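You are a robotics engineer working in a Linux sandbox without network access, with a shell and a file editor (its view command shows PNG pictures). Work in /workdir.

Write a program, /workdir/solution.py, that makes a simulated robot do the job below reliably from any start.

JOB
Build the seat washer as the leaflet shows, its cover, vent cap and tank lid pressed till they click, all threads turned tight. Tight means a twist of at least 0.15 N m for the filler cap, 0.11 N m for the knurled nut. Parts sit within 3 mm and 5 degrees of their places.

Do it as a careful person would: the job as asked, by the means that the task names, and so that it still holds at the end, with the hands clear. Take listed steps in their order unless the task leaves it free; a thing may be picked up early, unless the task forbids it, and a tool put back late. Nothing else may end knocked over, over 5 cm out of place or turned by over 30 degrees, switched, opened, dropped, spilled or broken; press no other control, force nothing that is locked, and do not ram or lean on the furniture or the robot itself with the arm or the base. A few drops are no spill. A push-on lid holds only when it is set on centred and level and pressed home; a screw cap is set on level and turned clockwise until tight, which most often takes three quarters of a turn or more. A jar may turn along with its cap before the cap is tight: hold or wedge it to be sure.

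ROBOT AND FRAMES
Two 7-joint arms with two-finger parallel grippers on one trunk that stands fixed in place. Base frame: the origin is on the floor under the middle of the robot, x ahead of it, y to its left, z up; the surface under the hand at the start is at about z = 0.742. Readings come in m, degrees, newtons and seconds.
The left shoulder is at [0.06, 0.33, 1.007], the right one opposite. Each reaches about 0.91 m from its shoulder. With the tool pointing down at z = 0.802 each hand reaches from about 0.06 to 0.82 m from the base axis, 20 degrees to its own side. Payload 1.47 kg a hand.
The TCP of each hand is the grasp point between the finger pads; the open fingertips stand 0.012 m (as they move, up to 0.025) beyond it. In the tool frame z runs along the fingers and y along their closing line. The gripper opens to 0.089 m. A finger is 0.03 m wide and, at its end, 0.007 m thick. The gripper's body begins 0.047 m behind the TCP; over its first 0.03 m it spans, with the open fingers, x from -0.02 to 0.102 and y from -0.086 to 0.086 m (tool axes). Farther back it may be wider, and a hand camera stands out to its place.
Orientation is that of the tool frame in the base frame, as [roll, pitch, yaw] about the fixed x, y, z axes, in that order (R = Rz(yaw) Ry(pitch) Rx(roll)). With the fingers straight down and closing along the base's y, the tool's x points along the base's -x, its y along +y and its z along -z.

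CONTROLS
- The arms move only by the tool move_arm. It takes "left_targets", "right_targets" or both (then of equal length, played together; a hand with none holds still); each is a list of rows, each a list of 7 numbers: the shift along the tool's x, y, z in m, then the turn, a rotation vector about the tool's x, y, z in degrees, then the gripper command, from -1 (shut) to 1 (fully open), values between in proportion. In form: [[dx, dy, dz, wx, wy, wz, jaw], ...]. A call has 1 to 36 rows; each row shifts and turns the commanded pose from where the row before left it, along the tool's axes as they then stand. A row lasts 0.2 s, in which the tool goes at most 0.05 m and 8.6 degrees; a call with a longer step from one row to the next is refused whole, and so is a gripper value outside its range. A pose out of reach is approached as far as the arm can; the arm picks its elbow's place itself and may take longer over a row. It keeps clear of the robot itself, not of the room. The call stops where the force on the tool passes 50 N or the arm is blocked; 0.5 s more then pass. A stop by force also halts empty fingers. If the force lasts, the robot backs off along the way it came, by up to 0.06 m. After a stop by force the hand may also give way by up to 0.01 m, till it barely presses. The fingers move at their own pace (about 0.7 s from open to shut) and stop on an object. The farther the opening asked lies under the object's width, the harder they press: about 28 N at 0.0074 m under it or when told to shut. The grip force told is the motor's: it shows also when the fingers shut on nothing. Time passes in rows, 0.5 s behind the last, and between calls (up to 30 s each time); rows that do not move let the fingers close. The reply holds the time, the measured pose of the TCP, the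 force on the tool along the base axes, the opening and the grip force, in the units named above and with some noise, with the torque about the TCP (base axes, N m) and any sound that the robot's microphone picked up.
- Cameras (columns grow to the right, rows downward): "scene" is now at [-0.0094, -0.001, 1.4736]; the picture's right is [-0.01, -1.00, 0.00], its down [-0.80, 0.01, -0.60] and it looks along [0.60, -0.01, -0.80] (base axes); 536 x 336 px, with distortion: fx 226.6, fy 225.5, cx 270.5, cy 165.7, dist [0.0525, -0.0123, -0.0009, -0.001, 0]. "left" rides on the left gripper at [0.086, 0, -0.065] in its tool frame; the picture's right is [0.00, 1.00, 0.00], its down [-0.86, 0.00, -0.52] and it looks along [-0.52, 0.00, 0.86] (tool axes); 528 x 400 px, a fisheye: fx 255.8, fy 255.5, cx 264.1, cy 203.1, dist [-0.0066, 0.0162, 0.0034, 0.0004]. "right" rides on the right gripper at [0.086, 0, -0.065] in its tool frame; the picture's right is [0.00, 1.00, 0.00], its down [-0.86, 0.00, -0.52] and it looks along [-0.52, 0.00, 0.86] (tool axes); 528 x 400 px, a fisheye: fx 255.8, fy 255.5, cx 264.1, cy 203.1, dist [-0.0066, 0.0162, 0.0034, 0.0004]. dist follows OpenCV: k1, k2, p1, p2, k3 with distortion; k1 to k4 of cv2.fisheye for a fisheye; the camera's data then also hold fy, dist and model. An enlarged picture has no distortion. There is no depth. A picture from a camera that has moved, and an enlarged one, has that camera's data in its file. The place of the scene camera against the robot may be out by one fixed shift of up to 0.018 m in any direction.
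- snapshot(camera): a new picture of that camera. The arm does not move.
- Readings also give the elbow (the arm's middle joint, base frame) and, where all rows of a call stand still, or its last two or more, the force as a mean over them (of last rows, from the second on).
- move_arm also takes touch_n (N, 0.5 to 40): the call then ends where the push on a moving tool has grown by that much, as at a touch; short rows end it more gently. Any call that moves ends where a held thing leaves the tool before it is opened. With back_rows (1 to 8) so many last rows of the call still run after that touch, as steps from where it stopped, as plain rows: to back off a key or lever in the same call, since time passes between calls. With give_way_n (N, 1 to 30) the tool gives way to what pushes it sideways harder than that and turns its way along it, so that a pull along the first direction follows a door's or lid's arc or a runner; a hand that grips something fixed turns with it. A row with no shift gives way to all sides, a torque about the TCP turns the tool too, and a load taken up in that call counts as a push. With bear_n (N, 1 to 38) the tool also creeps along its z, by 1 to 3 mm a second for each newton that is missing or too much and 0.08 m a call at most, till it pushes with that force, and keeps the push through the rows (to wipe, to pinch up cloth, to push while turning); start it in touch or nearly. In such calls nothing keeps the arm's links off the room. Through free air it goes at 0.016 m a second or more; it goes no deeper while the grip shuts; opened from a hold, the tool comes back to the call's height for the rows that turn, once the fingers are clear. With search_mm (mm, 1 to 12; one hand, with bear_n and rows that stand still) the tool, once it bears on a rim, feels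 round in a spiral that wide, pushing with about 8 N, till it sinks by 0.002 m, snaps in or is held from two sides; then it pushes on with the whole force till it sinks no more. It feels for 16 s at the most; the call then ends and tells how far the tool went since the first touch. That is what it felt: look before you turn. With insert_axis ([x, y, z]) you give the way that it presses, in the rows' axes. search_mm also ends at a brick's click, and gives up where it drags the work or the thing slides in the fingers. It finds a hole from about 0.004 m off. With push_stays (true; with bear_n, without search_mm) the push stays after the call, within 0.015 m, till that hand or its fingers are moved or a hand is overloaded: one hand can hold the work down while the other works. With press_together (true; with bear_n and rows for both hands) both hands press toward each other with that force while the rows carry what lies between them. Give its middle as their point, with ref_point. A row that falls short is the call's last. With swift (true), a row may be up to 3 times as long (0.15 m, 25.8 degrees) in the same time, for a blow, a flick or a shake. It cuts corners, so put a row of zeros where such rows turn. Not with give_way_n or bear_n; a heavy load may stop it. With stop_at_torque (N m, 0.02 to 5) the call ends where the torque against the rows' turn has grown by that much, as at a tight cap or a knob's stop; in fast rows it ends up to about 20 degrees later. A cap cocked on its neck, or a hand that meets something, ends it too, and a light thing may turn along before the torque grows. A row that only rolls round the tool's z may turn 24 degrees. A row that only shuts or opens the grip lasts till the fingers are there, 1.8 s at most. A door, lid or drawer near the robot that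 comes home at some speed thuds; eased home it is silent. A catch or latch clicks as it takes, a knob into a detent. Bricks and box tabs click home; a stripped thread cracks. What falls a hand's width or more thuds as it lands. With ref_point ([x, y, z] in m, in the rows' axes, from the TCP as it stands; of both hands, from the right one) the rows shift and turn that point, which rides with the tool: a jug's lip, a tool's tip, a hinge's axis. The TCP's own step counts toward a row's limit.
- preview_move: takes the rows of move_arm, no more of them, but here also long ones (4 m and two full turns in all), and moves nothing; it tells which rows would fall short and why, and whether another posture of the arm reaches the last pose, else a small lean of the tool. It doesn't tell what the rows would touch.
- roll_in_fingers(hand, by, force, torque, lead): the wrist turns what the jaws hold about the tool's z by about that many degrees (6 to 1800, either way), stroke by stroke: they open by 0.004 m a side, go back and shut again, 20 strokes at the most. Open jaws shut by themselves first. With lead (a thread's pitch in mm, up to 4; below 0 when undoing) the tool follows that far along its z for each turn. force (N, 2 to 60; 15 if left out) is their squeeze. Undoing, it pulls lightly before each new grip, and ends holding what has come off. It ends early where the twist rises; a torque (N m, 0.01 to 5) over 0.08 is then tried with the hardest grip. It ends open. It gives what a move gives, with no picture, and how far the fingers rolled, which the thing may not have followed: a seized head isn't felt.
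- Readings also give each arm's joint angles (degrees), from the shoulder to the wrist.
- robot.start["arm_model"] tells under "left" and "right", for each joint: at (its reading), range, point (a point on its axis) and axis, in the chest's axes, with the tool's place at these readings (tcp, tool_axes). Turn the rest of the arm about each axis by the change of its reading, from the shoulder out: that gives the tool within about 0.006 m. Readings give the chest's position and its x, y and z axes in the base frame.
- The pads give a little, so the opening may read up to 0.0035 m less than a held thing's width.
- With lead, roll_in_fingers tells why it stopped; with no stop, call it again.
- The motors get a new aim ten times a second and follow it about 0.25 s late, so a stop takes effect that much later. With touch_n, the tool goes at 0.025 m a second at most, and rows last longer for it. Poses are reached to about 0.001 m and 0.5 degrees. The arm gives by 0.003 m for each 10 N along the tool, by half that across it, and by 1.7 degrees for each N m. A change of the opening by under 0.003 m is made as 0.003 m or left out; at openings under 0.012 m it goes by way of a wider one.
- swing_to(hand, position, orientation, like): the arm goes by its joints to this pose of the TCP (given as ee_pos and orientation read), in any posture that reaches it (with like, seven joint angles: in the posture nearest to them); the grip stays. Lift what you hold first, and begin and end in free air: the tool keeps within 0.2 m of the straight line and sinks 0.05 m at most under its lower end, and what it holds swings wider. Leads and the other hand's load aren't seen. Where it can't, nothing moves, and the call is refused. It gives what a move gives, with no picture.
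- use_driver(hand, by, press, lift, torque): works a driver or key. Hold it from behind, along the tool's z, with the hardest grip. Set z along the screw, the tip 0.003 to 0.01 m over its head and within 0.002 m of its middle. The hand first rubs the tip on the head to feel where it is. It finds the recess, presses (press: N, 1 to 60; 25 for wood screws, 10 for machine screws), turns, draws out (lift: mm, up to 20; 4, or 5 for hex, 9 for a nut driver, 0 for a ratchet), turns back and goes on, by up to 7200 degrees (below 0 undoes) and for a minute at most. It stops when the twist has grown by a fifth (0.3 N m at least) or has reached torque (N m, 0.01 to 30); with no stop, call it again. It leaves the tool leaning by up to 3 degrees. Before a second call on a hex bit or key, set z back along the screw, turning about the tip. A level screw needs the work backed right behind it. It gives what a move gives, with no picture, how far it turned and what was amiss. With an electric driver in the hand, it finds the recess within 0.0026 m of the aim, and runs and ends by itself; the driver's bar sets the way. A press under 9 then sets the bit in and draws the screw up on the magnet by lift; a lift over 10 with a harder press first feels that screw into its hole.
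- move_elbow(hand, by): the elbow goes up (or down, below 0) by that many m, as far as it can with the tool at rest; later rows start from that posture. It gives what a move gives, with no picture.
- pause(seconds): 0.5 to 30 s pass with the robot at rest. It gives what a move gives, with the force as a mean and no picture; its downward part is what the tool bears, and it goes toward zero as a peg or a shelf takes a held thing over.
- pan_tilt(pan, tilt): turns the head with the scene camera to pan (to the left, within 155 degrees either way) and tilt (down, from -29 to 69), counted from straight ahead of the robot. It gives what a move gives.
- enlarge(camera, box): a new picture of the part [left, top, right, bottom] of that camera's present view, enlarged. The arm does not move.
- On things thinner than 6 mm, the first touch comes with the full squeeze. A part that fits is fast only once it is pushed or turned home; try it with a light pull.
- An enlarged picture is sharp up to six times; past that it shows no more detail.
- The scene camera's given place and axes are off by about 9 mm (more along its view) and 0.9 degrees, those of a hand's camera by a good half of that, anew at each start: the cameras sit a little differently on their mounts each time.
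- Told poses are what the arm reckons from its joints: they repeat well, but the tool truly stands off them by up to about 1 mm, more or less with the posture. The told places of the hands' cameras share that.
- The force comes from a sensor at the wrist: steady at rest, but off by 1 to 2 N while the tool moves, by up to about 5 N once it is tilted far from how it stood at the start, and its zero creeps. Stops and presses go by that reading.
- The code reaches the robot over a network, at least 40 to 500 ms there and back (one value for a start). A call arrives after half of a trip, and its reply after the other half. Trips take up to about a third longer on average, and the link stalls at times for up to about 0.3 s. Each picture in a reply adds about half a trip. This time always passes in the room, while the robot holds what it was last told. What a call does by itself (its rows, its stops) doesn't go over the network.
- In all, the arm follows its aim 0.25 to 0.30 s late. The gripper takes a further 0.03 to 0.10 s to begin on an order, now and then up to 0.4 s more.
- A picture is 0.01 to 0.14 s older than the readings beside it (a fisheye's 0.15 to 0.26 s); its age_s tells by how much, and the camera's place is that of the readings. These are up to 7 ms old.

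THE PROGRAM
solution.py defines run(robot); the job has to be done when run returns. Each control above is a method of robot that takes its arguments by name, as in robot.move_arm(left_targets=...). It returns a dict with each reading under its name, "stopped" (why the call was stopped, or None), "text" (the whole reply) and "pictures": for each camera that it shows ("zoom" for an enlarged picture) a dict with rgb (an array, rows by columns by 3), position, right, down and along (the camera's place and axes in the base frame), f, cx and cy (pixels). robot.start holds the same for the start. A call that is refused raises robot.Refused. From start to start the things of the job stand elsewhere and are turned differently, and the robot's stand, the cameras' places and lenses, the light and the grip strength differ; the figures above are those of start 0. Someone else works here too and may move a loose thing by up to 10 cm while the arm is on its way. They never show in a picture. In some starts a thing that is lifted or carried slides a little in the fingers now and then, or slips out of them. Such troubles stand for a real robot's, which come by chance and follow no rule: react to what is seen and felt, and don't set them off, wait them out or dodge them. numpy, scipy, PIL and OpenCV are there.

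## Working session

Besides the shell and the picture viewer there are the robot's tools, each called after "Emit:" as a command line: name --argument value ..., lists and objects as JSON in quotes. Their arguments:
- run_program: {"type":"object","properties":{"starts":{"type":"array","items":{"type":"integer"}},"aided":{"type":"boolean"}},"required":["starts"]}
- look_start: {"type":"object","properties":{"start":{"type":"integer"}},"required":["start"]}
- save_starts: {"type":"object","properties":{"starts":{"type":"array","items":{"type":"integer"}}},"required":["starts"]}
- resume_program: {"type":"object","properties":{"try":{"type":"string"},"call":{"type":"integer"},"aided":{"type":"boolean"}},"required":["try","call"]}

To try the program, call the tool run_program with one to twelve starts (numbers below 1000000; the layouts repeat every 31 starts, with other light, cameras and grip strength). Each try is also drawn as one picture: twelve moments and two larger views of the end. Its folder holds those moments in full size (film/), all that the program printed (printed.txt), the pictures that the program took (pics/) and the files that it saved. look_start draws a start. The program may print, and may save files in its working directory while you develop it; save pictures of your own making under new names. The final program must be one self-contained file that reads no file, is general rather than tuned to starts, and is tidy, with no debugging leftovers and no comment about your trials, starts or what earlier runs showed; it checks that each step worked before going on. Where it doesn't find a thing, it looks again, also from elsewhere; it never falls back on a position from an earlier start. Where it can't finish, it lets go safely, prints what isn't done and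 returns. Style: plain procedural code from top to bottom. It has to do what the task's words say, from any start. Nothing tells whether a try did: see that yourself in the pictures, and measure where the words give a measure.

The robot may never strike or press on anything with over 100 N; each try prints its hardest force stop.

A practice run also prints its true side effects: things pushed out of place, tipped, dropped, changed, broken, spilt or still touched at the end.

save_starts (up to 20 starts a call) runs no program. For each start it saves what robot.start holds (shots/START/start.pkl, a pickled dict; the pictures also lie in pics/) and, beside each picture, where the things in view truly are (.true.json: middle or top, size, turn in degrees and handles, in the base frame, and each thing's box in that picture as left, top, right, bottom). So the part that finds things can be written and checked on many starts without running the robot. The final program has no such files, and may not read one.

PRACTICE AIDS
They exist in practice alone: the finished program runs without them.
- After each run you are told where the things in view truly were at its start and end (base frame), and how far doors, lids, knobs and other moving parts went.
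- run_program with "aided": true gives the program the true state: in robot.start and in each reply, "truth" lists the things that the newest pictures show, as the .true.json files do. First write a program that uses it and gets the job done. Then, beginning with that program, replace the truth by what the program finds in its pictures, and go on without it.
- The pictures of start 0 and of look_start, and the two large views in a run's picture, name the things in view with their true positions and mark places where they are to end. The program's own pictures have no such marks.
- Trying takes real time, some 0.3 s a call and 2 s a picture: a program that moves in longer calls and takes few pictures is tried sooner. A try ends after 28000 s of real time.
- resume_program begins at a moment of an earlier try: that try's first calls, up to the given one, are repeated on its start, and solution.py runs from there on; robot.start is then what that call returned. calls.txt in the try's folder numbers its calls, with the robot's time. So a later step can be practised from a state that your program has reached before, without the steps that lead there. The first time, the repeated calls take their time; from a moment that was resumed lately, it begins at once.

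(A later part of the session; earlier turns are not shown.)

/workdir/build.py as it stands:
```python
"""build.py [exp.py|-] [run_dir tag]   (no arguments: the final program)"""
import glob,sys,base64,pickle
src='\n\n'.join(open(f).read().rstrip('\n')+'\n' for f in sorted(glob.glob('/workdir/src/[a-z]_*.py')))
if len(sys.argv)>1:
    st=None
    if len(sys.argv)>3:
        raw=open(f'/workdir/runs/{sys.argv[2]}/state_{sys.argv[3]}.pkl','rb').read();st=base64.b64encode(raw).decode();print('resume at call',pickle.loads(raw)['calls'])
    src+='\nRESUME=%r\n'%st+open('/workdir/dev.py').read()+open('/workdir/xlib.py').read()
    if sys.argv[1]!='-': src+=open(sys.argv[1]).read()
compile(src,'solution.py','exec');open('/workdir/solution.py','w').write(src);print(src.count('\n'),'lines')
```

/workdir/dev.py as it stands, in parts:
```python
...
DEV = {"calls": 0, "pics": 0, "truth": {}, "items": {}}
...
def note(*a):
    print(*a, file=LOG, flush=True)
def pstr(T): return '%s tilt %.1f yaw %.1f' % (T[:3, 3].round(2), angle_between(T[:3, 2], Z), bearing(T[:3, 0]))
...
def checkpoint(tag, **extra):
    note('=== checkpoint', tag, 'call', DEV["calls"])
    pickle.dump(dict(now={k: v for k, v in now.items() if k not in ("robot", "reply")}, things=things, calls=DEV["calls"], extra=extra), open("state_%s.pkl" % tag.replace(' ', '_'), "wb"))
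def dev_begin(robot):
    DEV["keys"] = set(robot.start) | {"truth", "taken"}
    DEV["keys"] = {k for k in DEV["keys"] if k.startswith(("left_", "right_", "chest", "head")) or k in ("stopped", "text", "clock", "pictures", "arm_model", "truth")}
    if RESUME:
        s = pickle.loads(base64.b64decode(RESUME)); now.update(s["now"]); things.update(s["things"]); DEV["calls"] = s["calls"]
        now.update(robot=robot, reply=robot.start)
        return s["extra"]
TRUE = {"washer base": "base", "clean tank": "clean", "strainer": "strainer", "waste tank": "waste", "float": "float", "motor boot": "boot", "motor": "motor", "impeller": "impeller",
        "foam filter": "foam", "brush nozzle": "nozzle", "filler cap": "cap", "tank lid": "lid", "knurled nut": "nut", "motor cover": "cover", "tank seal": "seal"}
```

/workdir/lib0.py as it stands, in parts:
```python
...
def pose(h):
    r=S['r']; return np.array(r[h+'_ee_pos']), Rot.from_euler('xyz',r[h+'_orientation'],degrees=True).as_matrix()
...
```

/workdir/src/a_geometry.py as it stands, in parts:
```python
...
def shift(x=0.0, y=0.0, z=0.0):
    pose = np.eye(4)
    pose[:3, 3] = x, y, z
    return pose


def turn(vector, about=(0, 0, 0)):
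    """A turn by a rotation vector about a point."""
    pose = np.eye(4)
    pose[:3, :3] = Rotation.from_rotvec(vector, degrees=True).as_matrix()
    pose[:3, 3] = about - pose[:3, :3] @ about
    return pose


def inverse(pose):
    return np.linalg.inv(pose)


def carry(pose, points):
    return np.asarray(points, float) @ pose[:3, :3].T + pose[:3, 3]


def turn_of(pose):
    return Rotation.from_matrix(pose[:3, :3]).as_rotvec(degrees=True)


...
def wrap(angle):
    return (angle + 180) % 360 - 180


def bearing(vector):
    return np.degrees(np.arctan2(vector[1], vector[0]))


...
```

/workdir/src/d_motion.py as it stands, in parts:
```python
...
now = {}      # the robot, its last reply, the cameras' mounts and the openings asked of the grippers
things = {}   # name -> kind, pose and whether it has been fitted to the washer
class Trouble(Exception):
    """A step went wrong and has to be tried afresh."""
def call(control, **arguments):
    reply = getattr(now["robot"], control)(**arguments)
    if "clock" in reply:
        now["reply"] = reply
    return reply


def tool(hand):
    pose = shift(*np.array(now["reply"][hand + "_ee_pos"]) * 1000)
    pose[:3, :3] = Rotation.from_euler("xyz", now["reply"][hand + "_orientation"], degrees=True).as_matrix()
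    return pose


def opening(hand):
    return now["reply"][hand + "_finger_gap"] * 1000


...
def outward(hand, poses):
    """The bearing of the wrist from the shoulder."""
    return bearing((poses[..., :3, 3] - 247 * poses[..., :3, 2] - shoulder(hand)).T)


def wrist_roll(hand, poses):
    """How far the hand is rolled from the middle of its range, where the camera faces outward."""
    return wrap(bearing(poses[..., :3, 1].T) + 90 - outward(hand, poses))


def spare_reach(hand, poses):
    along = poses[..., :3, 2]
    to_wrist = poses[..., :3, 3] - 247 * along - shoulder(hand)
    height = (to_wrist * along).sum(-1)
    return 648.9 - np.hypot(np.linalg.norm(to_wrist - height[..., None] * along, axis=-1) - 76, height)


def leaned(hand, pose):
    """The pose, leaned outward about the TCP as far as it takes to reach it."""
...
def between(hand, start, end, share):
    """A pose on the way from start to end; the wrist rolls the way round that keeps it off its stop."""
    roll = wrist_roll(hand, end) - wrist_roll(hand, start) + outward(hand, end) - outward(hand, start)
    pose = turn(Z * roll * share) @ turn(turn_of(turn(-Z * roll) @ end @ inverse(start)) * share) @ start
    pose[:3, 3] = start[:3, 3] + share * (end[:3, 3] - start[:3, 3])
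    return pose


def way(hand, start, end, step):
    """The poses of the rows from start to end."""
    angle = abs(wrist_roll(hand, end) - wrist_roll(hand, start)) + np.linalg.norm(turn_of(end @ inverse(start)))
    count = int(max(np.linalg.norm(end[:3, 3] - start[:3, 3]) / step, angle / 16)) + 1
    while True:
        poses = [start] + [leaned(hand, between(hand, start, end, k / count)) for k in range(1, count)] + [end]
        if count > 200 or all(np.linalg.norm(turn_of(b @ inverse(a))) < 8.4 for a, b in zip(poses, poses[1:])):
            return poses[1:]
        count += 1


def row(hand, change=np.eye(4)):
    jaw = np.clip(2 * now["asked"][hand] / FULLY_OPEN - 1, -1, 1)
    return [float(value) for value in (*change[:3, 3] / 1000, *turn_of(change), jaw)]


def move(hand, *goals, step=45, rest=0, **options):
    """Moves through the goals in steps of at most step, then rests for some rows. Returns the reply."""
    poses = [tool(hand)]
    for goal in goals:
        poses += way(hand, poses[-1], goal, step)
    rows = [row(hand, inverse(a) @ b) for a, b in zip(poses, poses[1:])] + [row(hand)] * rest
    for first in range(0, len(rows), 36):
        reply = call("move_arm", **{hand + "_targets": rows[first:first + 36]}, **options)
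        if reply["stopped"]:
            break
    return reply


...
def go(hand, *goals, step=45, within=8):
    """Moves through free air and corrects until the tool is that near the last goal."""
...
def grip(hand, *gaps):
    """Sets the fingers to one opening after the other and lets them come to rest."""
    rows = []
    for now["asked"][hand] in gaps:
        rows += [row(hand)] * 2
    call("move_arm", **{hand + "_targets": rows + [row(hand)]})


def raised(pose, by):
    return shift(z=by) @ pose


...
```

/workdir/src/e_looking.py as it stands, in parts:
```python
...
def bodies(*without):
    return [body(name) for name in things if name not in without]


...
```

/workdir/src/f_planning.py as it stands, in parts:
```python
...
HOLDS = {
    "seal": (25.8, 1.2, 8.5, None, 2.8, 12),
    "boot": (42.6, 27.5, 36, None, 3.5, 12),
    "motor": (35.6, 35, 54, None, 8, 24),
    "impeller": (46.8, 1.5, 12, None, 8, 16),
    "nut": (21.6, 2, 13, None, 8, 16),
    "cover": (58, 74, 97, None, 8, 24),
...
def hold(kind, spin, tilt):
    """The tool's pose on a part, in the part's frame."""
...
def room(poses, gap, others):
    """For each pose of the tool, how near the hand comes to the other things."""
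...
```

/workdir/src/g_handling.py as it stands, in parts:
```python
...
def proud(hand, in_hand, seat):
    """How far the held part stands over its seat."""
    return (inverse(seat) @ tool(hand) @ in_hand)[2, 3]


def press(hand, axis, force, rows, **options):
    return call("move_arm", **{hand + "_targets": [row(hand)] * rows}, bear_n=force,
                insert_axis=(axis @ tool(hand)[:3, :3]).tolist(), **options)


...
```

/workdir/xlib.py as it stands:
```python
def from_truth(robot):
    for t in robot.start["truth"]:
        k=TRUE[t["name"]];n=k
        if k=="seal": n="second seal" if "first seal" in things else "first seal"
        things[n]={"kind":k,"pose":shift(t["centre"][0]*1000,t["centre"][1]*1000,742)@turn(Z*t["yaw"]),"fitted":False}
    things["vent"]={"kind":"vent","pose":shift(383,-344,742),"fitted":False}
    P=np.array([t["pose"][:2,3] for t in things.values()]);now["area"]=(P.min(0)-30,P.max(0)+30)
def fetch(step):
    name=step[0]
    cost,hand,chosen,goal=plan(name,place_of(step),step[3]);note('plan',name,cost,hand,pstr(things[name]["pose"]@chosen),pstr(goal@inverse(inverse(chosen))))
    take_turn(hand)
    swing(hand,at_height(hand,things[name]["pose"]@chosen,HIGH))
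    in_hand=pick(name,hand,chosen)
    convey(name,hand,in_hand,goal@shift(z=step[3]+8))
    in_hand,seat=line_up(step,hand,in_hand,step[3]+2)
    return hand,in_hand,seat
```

```bash
cd /workdir
python3 - <<'E'
s=open('src/d_motion.py').read()
a=s.index('def way(');b=s.index('def row(')
s=s[:a]+'''def way(hand, start, end, step, bend):
    """The poses of the rows from start to end, at most step and bend apart."""
    roll = abs(wrist_roll(hand, end) - wrist_roll(hand, start))
    count = int(max(np.linalg.norm(end[:3, 3] - start[:3, 3]) / step, roll / bend / 2)) + 1
    while True:
        poses = [start] + [leaned(hand, between(hand, start, end, k / count)) for k in range(1, count)] + [end]
        if count > 100 or all(np.linalg.norm(turn_of(b @ inverse(a))) < bend for a, b in zip(poses, poses[1:])):
            return poses[1:]
        count += 1


'''+s[b:]
s=s.replace('''def move(hand, *goals, step=45, rest=0, **options):
    """Moves through the goals in steps of at most step, then rests for some rows. Returns the reply."""''','''def move(hand, *goals, step=45, bend=8.4, rest=0, **options):
    """Moves through the goals, then rests for some rows. Returns the reply."""''')
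s=s.replace("way(hand, poses[-1], goal, step)","way(hand, poses[-1], goal, step, bend)")
open('src/d_motion.py','w').write(s)
s=open('src/f_planning.py').read()
s=s.replace('"nut": (21.6, 2, 13, None, 8, 16)','"nut": (21.6, 4, 13, None, 14, 16)')
open('src/f_planning.py','w').write(s)
E
cat > src/h_threads.py <<'E'
# ---------------------------------------------------------------- threads
# For each thread: its pitch, and the twist to turn it to, which lies well over the one asked for.

THREADS = {"nut": (1.0, 0.16), "cap": (3.0, 0.24)}


def strokes_for(name, hand, seat):
    """The longest clockwise run of holds, 10 degrees apart, in which the hand can turn a part on its seat."""
    kind, others, best = things[name]["kind"], bodies(name), []
    facing = outward(hand, seat @ hold(kind, 0, 0)) - bearing(seat[:3, 0])
    for tilt in np.arange(0, HOLDS[kind][5] + 1, 4):
        holds = np.array([hold(kind, facing + roll, tilt) for roll in range(140, -141, -10)])
        poses = seat @ holds
        good = ((spare_reach(hand, raised(poses, 8)) > 5) & (np.abs(wrist_roll(hand, poses)) < 150)
                & (room(poses, HOLDS[kind][0] + 10, others) > 0.5))
        for first in range(len(good)):
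            count = np.argmin(np.r_[good[first:], False])
            if count > len(best) + 1:
                best = holds[first:first + count]
    if len(best) < 6:
        raise Trouble("there is no room to turn it")
    return best


def twist(hand, pose):
    """The torque with which a held part resists a clockwise turn about its axis."""
    lever = (tool(hand) - pose)[:3, 3] / 1000
    torque = now["reply"][hand + "_wrist_torque"] + np.cross(lever, now["reply"][hand + "_contact_force"])
    return torque @ pose[:3, 2]


def take_hold(name, hand, pose):
    """Lets go of a part on its thread, rolls back round it and grips it again."""
    width, squeeze = HOLDS[name][0], HOLDS[name][4]
    grip(hand, width + 10)
    move(hand, *arc(hand, name, pose), bend=21, rest=2, swift=True)
    go(hand, pose, within=1.2)
    grip(hand, width - squeeze)


def arc(hand, name, end):
    """Poses that lead the hand round a part's axis to the end pose."""
    middle, start = things[name]["pose"], tool(hand)
    roll = wrist_roll(hand, end) - wrist_roll(hand, start) + outward(hand, end) - outward(hand, start)
    unrolled = turn(-middle[:3, 2] * roll, middle[:3, 3]) @ end
    shares = np.linspace(0, 1, int(abs(roll) / 20) + 2)[1:]
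    return [turn(middle[:3, 2] * roll * k, middle[:3, 3]) @ between(hand, start, unrolled, k) for k in shares]
E
cat > x2.py <<'E'
def tr(r=None):
    r=now['reply'];r2=call('snapshot',camera='right');d={t['name']:t for t in DEV['truth']}
    note('    TRUE rel',wrap(d['knurled nut']['yaw']-d['motor']['yaw']),'motor',d['motor']['yaw'],'tilt',d['motor']['tilt'],d['knurled nut']['centre'],'tool',r['right_ee_pos'][2],r['right_wrist_torque'],r['right_contact_force'],r['right_finger_gap'])
def run(robot):
    e=dev_begin(robot);hand,in_hand,seat=e['hand'],e['in_hand'],e['seat'];name='nut'
    seat=things['base']['pose']@shift(z=(inverse(things['base']['pose'])@seat)[2,3]);things[name]['pose']=seat
    holds=strokes_for(name,hand,seat);note('TRUE holds',len(holds),pstr(holds[0]));left=proud(hand,in_hand,seat)
    while left>-0.6:
        take_hold(name,hand,seat@shift(z=max(left,0))@holds[0])
        left-=(len(holds)-1)/36
        move(hand,*arc(hand,name,seat@shift(z=max(left,0)-1)@holds[-1]),bend=21,rest=1,swift=True,stop_at_torque=.12);note('    TRUE left',left);tr()
    checkpoint('nut down',hand=hand,in_hand=in_hand,seat=seat)
    for lean,dz in((4,4),(6,4),(8,4),(8,6)):
        mid=len(holds)//2;a,b=holds[mid-3],holds[mid+3]
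        take_hold(name,hand,seat@shift(z=1.5)@a)
        ax=np.cross((seat@holds[mid])[:3,1],Z);L=turn(ax*lean,carry(seat,-Z*58))@seat@shift(z=1.5-dz)
        move(hand,L@a,step=2,bend=2,rest=1);note('TRUE lean',lean,dz);tr()
        for k in (-1,1,3):
            move(hand,L@holds[mid+k-1],L@holds[mid+k],bend=5.5);note('TRUE twist',twist(hand,L).round(3));tr()
        move(hand,seat@shift(z=-1)@b,step=2,bend=2,rest=1);tr()
    grip(hand,32);tr()
E
python3 build.py x2.py 014_start0 nut_in
```

```text
resume at call 121
992 lines
```

Emit:
resume_program --try "014_start0" --call 121 --aided true

```text
start 0: the program ran to its end; ended at 384 s after 108 calls; force stops 0; side effects: sw fan is still touched; picture: runs/020_start0/film.png
truly, at the start (base frame, m): washer base middle [0.586, -0.073, 0.766], turned -87.0 degrees; tank seal middle [0.382, -0.011, 0.746], turned -57.0 degrees; tank seal middle [0.521, 0.136, 0.746], turned -7.0 degrees; clean tank middle [0.648, 0.149, 0.799], turned 78.0 degrees; strainer middle [0.7, 0.02, 0.753], turned -45.0 degrees; waste tank middle [0.664, -0.361, 0.79], turned 71.0 degrees; float middle [0.462, -0.286, 0.751], turned -85.0 degrees; motor boot middle [0.453, 0.106, 0.76], turned 82.0 degrees; motor middle [0.463, -0.093, 0.782], turned 117.0 degrees; impeller middle [0.462, 0.031, 0.748], turned 106.0 degrees; foam filter middle [0.396, -0.238, 0.751], turned -7.0 degrees; brush nozzle middle [0.39, -0.122, 0.786], turned 82.0 degrees; filler cap middle [0.594, 0.249, 0.754], turned -25.0 degrees; tank lid middle [0.54, -0.373, 0.756], turned -117.0 degrees; knurled nut middle [0.415, 0.21, 0.748], turned 31.0 degrees; motor cover middle [0.458, -0.165, 0.794], turned -95.0 degrees
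truly, at the end (base frame, m): washer base middle [0.586, -0.073, 0.766], turned -87.0 degrees; tank seal middle [0.58, 0.021, 0.77], turned -60.0 degrees; tank seal middle [0.591, -0.166, 0.77], turned -19.0 degrees; clean tank middle [0.648, 0.149, 0.799], turned 78.0 degrees; strainer middle [0.7, 0.02, 0.753], turned -45.0 degrees; waste tank middle [0.664, -0.361, 0.79], turned 71.0 degrees; float middle [0.462, -0.286, 0.751], turned -85.0 degrees; motor boot middle [0.586, -0.073, 0.784], turned -8.0 degrees; motor middle [0.585, -0.073, 0.811], turned -66.0 degrees; impeller middle [0.585, -0.073, 0.833], turned -34.0 degrees; foam filter middle [0.396, -0.238, 0.751], turned -7.0 degrees; brush nozzle middle [0.39, -0.122, 0.786], turned 82.0 degrees; filler cap middle [0.594, 0.249, 0.754], turned -25.0 degrees; tank lid middle [0.54, -0.373, 0.756], turned -117.0 degrees; knurled nut middle [0.585, -0.073, 0.846], turned -160.0 degrees; motor cover middle [0.458, -0.165, 0.794], turned -95.0 degrees
```

```bash
cd /workdir; grep -E "TRUE|REFUSED|checkp" runs/020_start0/log.txt; head -12 runs/020_start0/log.txt | cut -c1-200
```

```text
TRUE holds 29 [ 0.   -0.   29.07] tilt 180.0 yaw -107.3
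    TRUE left 4.61984457512546
    TRUE rel 11.0 motor 83.0 tilt 1 [0.585, -0.072, 0.852] tool 0.8729 [0.03, 0.04, 0.01] [0.4, -0.6, 0.7] 0.0213
    TRUE left 3.842066797347682
    TRUE rel 104.0 motor 74.0 tilt 0 [0.585, -0.073, 0.851] tool 0.8719 [-0.01, 0.08, 0.0] [0.3, -0.1, 0.4] 0.0204
    TRUE left 3.0642890195699044
    TRUE rel -159.0 motor 66.0 tilt 0 [0.585, -0.074, 0.85] tool 0.8708 [0.05, 0.06, 0.0] [0.7, -0.4, 2.5] 0.0204
    TRUE left 2.2865112417921267
    TRUE rel -59.0 motor 48.0 tilt 0 [0.586, -0.073, 0.849] tool 0.8703 [-0.01, 0.11, 0.0] [0.9, -0.1, 0.7] 0.0213
    TRUE left 1.508733464014349
    TRUE rel 40.0 motor 29.0 tilt 0 [0.586, -0.072, 0.848] tool 0.8693 [-0.03, 0.16, 0.01] [-0.9, -0.3, 0.4] 0.0221
    TRUE left 0.7309556862365713
    TRUE rel 142.0 motor 7.0 tilt 0 [0.586, -0.074, 0.848] tool 0.8689 [0.02, 0.08, 0.0] [0.7, 0.1, 0.1] 0.0216
    TRUE left -0.046822091541206534
    TRUE rel -132.0 motor -3.0 tilt 1 [0.585, -0.072, 0.847] tool 0.8683 [0.0, 0.1, 0.0] [0.5, 0.0, 0.4] 0.0204
    TRUE left -0.8245998693189843
    TRUE rel -32.0 motor -16.0 tilt 0 [0.586, -0.074, 0.846] tool 0.8676 [-0.04, 0.03, 0.0] [0.4, -0.2, 0.1] 0.0204
=== checkpoint nut down call 169
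TRUE lean 4 4
    TRUE rel -33.0 motor -16.0 tilt 3 [0.585, -0.069, 0.847] tool 0.87 [0.07, 0.14, 0.01] [0.2, -1.1, 5.9] 0.0213
TRUE twist 0.019
    TRUE rel -58.0 motor -17.0 tilt 3 [0.585, -0.069, 0.846] tool 0.8693 [0.03, 0.2, 0.01] [-0.1, -1.6, 9.7] 0.0204
TRUE twist 0.053
    TRUE rel -74.0 motor -22.0 tilt 3 [0.585, -0.069, 0.846] tool 0.868 [-0.07, 0.1, 0.05] [-0.4, -3.3, 13.6] 0.0204
TRUE twist 0.099
    TRUE rel -88.0 motor -27.0 tilt 2 [0.585, -0.07, 0.845] tool 0.8678 [-0.09, 0.04, 0.1] [-0.4, -3.7, 16.0] 0.0204
    TRUE rel -88.0 motor -28.0 tilt 0 [0.585, -0.072, 0.845] tool 0.8664 [-0.13, 0.01, 0.01] [1.7, -1.5, 13.5] 0.0204
TRUE lean 6 4
    TRUE rel -87.0 motor -1.0 tilt 5 [0.585, -0.067, 0.847] tool 0.8701 [-0.05, 0.16, -0.01] [-0.2, -2.1, 5.8] 0.0221
TRUE twist 0.054
    TRUE rel -87.0 motor -9.0 tilt 5 [0.584, -0.067, 0.846] tool 0.8684 [-0.03, 0.09, 0.05] [0.6, -2.6, 9.9] 0.0221
TRUE twist 0.066
    TRUE rel -88.0 motor -10.0 tilt 5 [0.583, -0.067, 0.846] tool 0.8659 [-0.08, 0.16, 0.05] [1.0, -2.9, 10.3] 0.0204
TRUE twist 0.108
    TRUE rel -94.0 motor -21.0 tilt 5 [0.582, -0.067, 0.847] tool 0.8659 [-0.13, 0.03, 0.1] [0.9, -3.4, 12.0] 0.0204
    TRUE rel -93.0 motor -22.0 tilt 0 [0.584, -0.073, 0.845] tool 0.8649 [-0.16, -0.03, 0.01] [1.6, -1.7, 7.5] 0.0204
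TRUE lean 8 4
    TRUE rel -93.0 motor -14.0 tilt 5 [0.584, -0.067, 0.847] tool 0.8695 [0.0, 0.18, -0.05] [-0.1, -2.5, 6.3] 0.0213
TRUE twist 0.11
    TRUE rel -93.0 motor -26.0 tilt 7 [0.582, -0.066, 0.847] tool 0.8688 [-0.11, 0.16, 0.09] [0.8, -2.8, 10.6] 0.0207
TRUE twist 0.111
    TRUE rel -94.0 motor -33.0 tilt 7 [0.582, -0.065, 0.847] tool 0.8666 [0.0, 0.06, 0.11] [2.5, -2.9, 12.6] 0.0216
TRUE twist 0.142
    TRUE rel -94.0 motor -45.0 tilt 8 [0.581, -0.065, 0.847] tool 0.8661 [-0.12, 0.07, 0.13] [2.1, -3.5, 15.0] 0.0221
    TRUE rel -94.0 motor -46.0 tilt 1 [0.584, -0.073, 0.845] tool 0.8643 [-0.12, -0.14, 0.02] [3.6, -1.3, 9.0] 0.0221
TRUE lean 8 6
    TRUE rel -94.0 motor -34.0 tilt 6 [0.584, -0.066, 0.847] tool 0.8702 [0.06, 0.2, 0.0] [-0.4, -2.7, 9.5] 0.0221
TRUE twist -0.017
    TRUE rel -94.0 motor -36.0 tilt 6 [0.583, -0.066, 0.847] tool 0.8668 [0.04, 0.19, -0.03] [1.1, -2.2, 13.5] 0.0216
TRUE twist 0.194
    TRUE rel -94.0 motor -45.0 tilt 7 [0.582, -0.066, 0.847] tool 0.8664 [0.03, 0.25, 0.17] [1.0, -3.9, 18.9] 0.0204
TRUE twist 0.181
    TRUE rel -94.0 motor -65.0 tilt 8 [0.582, -0.065, 0.847] tool 0.8664 [-0.04, 0.36, 0.14] [-0.7, -4.3, 22.9] 0.0207
    TRUE rel -94.0 motor -66.0 tilt 1 [0.585, -0.073, 0.845] tool 0.8639 [-0.17, 0.13, 0.01] [1.8, -3.1, 17.3] 0.0207
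    TRUE rel -94.0 motor -66.0 tilt 0 [0.585, -0.073, 0.846] tool 0.8646 [0.06, 0.1, 0.0] [0.3, -0.3, 2.6] 0.0316
TRUE holds 29 [ 0.   -0.   29.07] tilt 180.0 yaw -107.3
#122 208s move_ R 3  [589.0, -72.9, 870.9] F [0.2, 0.1, 0.2] Tz 0.0 g 31.9 0.0   
#123 211s move_ R 10 {'swift': True} [586.4, -73.8, 874.0] F [0.1, -0.3, 0.1] Tz 0.0 g 31.9 0.0 J[10, 28, 19, 96, -11, 58, -133]  
#124 213s move_ R 3  [586.0, -74.3, 873.9] F [0.4, -0.2, 0.1] Tz 0.0 g 31.9 0.1   
#125 214s move_ R 3  [585.9, -74.2, 873.9] F [0.3, 0.2, 0.1] Tz 0.0 g 21.3 28.3   
#126 218s move_ R 16 {'swift': True, 'stop_at_torque': 0.12} [585.4, -74.1, 872.9] F [0.4, -0.6, 0.7] Tz 0.01 g 21.3 27.8 J[50, 30, -29, 96, 16, 58, 130]  
    TRUE left 4.61984457512546
    TRUE rel 11.0 motor 83.0 tilt 1 [0.585, -0.072, 0.852] tool 0.8729 [0.03, 0.04, 0.01] [0.4, -0.6, 0.7] 0.0213
#128 220s move_ R 3  [585.6, -74.0, 872.1] F [0.4, -0.3, -0.1] Tz 0.0 g 31.9 0.0   
#129 224s move_ R 16 {'swift': True} [586.1, -74.7, 874.0] F [0.4, -0.2, 0.2] Tz 0.0 g 31.9 0.0 J[10, 28, 18, 96, -10, 58, -133]  
#130 225s move_ R 3  [586.2, -73.8, 872.9] F [0.5, -0.1, 0.1] Tz 0.0 g 31.9 0.0   
#131 227s move_ R 3  [586.0, -74.0, 872.8] F [0.0, -0.4, 0.2] Tz 0.0 g 20.4 28.0   
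```

```bash
cd /workdir; python3 - <<'E'
s=open('x2.py').read()
s=s[:s.index('def run')]+'''def run(robot):
    e=dev_begin(robot);hand,in_hand,seat=e['hand'],e['in_hand'],e['seat'];name='nut'
    holds=strokes_for(name,hand,seat);mid=len(holds)//2
    for F,lat,n in((20,0,0),(30,0,0),(22,0,1),(30,0,1),(26,1,1),(36,0,1)):
        take_hold(name,hand,seat@shift(z=2.5)@holds[mid-5]);note('TRUE ----',F,lat,n);tr()
        for k in range(3):
            call('move_arm',**{hand+'_targets':[row(hand,turn(Z*7.5))]*3},bear_n=6);tr()
            if opening(hand)<20.8: break
        if n==0:
            for k in range(2):
                press(hand,-Z,F,5);tr()
        else:
            call('move_arm',**{hand+'_targets':[row(hand,shift(y=lat))]*3+[row(hand,turn(Z*6))]*6},bear_n=F);note('TRUE twist',twist(hand,seat).round(3));tr()
    grip(hand,32);tr()
'''
open('x2.py','w').write(s)
E
python3 build.py x2.py 020_start0 nut_down
```

```text
resume at call 169
988 lines
```

Emit:
resume_program --try "020_start0" --call 169 --aided true

```text
start 0: the program crashed; ended at 387 s after 61 calls; force stops 0; side effects: sw fan is still touched; picture: runs/021_start0/film.png
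truly, at the start (base frame, m): washer base middle [0.586, -0.073, 0.766], turned -87.0 degrees; tank seal middle [0.382, -0.011, 0.746], turned -57.0 degrees; tank seal middle [0.521, 0.136, 0.746], turned -7.0 degrees; clean tank middle [0.648, 0.149, 0.799], turned 78.0 degrees; strainer middle [0.7, 0.02, 0.753], turned -45.0 degrees; waste tank middle [0.664, -0.361, 0.79], turned 71.0 degrees; float middle [0.462, -0.286, 0.751], turned -85.0 degrees; motor boot middle [0.453, 0.106, 0.76], turned 82.0 degrees; motor middle [0.463, -0.093, 0.782], turned 117.0 degrees; impeller middle [0.462, 0.031, 0.748], turned 106.0 degrees; foam filter middle [0.396, -0.238, 0.751], turned -7.0 degrees; brush nozzle middle [0.39, -0.122, 0.786], turned 82.0 degrees; filler cap middle [0.594, 0.249, 0.754], turned -25.0 degrees; tank lid middle [0.54, -0.373, 0.756], turned -117.0 degrees; knurled nut middle [0.415, 0.21, 0.748], turned 31.0 degrees; motor cover middle [0.458, -0.165, 0.794], turned -95.0 degrees
truly, at the end (base frame, m): washer base middle [0.586, -0.073, 0.766], turned -87.0 degrees; tank seal middle [0.58, 0.021, 0.77], turned -60.0 degrees; tank seal middle [0.591, -0.167, 0.77], turned -19.0 degrees; clean tank middle [0.648, 0.149, 0.799], turned 78.0 degrees; strainer middle [0.7, 0.02, 0.753], turned -45.0 degrees; waste tank middle [0.664, -0.361, 0.79], turned 71.0 degrees; float middle [0.462, -0.286, 0.751], turned -85.0 degrees; motor boot middle [0.586, -0.073, 0.784], turned 2.0 degrees; motor middle [0.586, -0.074, 0.811], turned -50.0 degrees; impeller middle [0.585, -0.074, 0.833], turned -7.0 degrees; foam filter middle [0.396, -0.238, 0.751], turned -7.0 degrees; brush nozzle middle [0.39, -0.122, 0.786], turned 82.0 degrees; filler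 cap middle [0.594, 0.249, 0.754], turned -25.0 degrees; tank lid middle [0.54, -0.373, 0.756], turned -117.0 degrees; knurled nut middle [0.586, -0.074, 0.846], turned -136.0 degrees; motor cover middle [0.458, -0.165, 0.794], turned -95.0 degrees
Traceback (most recent call last):
  File "solution.py", line 979, in run
    take_hold(name,hand,seat@shift(z=2.5)@holds[mid-5]);note('TRUE ----',F,lat,n);tr()
    ~~~~~~~~~^^^^^^^^^^^^^^^^^^^^^^^^^^^^^^^^^^^^^^^^^^
  File "solution.py", line 881, in take_hold
    go(hand, pose, within=1.2)
    ~~^^^^^^^^^^^^^^^^^^^^^^^^
  File "solution.py", line 503, in go
    raise Trouble("the arm was stopped on its way")
<run_path>.Trouble: the arm was stopped on its way
```

```bash
cd /workdir; grep -E "TRUE|REFUSED|checkp" runs/021_start0/log.txt
```

```text
TRUE ---- 20 0 0
    TRUE rel -32.0 motor -16.0 tilt 0 [0.585, -0.073, 0.846] tool 0.8705 [0.02, 0.06, 0.01] [0.5, 0.0, 0.6] 0.0216
    TRUE rel -53.0 motor -17.0 tilt 0 [0.586, -0.073, 0.846] tool 0.8697 [-0.03, 0.1, 0.01] [-0.3, -0.4, 5.8] 0.0216
    TRUE rel -65.0 motor -18.0 tilt 0 [0.586, -0.073, 0.846] tool 0.8689 [-0.04, 0.1, 0.0] [0.5, -0.5, 4.8] 0.0204
    TRUE rel -64.0 motor -18.0 tilt 1 [0.587, -0.072, 0.845] tool 0.8675 [-0.03, 0.16, 0.01] [-3.2, -1.7, 18.5] 0.0204
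    TRUE rel -65.0 motor -17.0 tilt 1 [0.587, -0.072, 0.845] tool 0.8669 [-0.04, 0.18, 0.0] [-3.3, -1.6, 19.6] 0.0204
TRUE ---- 30 0 0
    TRUE rel -59.0 motor -2.0 tilt 0 [0.585, -0.073, 0.846] tool 0.8704 [0.02, 0.02, 0.0] [0.2, -0.1, 0.3] 0.0221
    TRUE rel -74.0 motor -9.0 tilt 0 [0.586, -0.072, 0.846] tool 0.8698 [-0.01, 0.17, 0.01] [-1.7, -0.5, 6.0] 0.0221
    TRUE rel -77.0 motor -29.0 tilt 0 [0.586, -0.072, 0.845] tool 0.8696 [-0.05, 0.17, 0.03] [-0.6, 0.0, 6.1] 0.0221
    TRUE rel -77.0 motor -51.0 tilt 0 [0.587, -0.072, 0.845] tool 0.8697 [-0.01, 0.06, 0.03] [0.0, -0.1, 5.6] 0.0221
    TRUE rel -77.0 motor -51.0 tilt 1 [0.588, -0.072, 0.845] tool 0.8638 [-0.24, 0.45, 0.05] [-7.1, -3.6, 28.5] 0.0221
    TRUE rel -77.0 motor -51.0 tilt 1 [0.588, -0.072, 0.845] tool 0.8638 [-0.25, 0.48, 0.01] [-8.3, -4.1, 30.3] 0.0221
TRUE ---- 22 0 1
    TRUE rel -77.0 motor -23.0 tilt 0 [0.585, -0.074, 0.846] tool 0.8715 [-0.05, 0.08, 0.0] [0.5, 0.3, 0.1] 0.0221
    TRUE rel -77.0 motor -45.0 tilt 0 [0.586, -0.073, 0.846] tool 0.8705 [0.06, 0.1, 0.01] [0.0, -0.1, 5.3] 0.0221
    TRUE rel -78.0 motor -66.0 tilt 0 [0.587, -0.073, 0.845] tool 0.8703 [0.0, 0.12, 0.06] [-0.1, 0.1, 6.0] 0.0221
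    TRUE rel -77.0 motor -73.0 tilt 0 [0.587, -0.073, 0.845] tool 0.8695 [0.03, 0.07, 0.06] [0.8, 0.1, 5.0] 0.0204
TRUE twist 0.115
    TRUE rel -85.0 motor -93.0 tilt 0 [0.587, -0.072, 0.845] tool 0.8641 [-0.24, 0.56, 0.12] [-5.6, -3.3, 22.2] 0.0213
TRUE ---- 30 0 1
    TRUE rel -86.0 motor -56.0 tilt 0 [0.585, -0.074, 0.846] tool 0.8715 [0.01, 0.08, 0.0] [0.6, 0.0, 0.2] 0.0216
    TRUE rel -86.0 motor -66.0 tilt 0 [0.586, -0.073, 0.846] tool 0.8701 [0.03, 0.03, -0.02] [0.6, 0.2, 4.8] 0.0207
TRUE twist 0.217
    TRUE rel -85.0 motor -97.0 tilt 1 [0.587, -0.072, 0.845] tool 0.8641 [-0.32, 0.44, 0.21] [-7.2, -3.0, 29.5] 0.0207
```

```bash
cd /workdir; ls; wc -l src/*.py *.py
```

```text
ba.py
ba2.py
build.py
cal0.npy
dev.py
dv.py
e.py
edge0.py
fitbase.py
fitbase2.py
fitfinger.py
fitparts.py
lib0.py
mont.py
pics
rollcal.pkl
rollcal.py
runs
scalecheck.py
shots
solution.py
src
start0
t1.py
t2.py
v.png
v2.png
x1.py
x2.py
xlib.py
   114 src/a_geometry.py
   102 src/b_models.py
   175 src/c_vision.py
   160 src/d_motion.py
    86 src/e_looking.py
    99 src/f_planning.py
   100 src/g_handling.py
    47 src/h_threads.py
    23 ba.py
    25 ba2.py
    10 build.py
    62 dev.py
    50 dv.py
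    29 e.py
    45 edge0.py
    57 fitbase.py
    59 fitbase2.py
    37 fitfinger.py
    36 fitparts.py
    68 lib0.py
    12 mont.py
    36 rollcal.py
    27 scalecheck.py
   988 solution.py
    14 t1.py
     9 t2.py
    34 x1.py
    17 x2.py
    16 xlib.py
  2537 total
```

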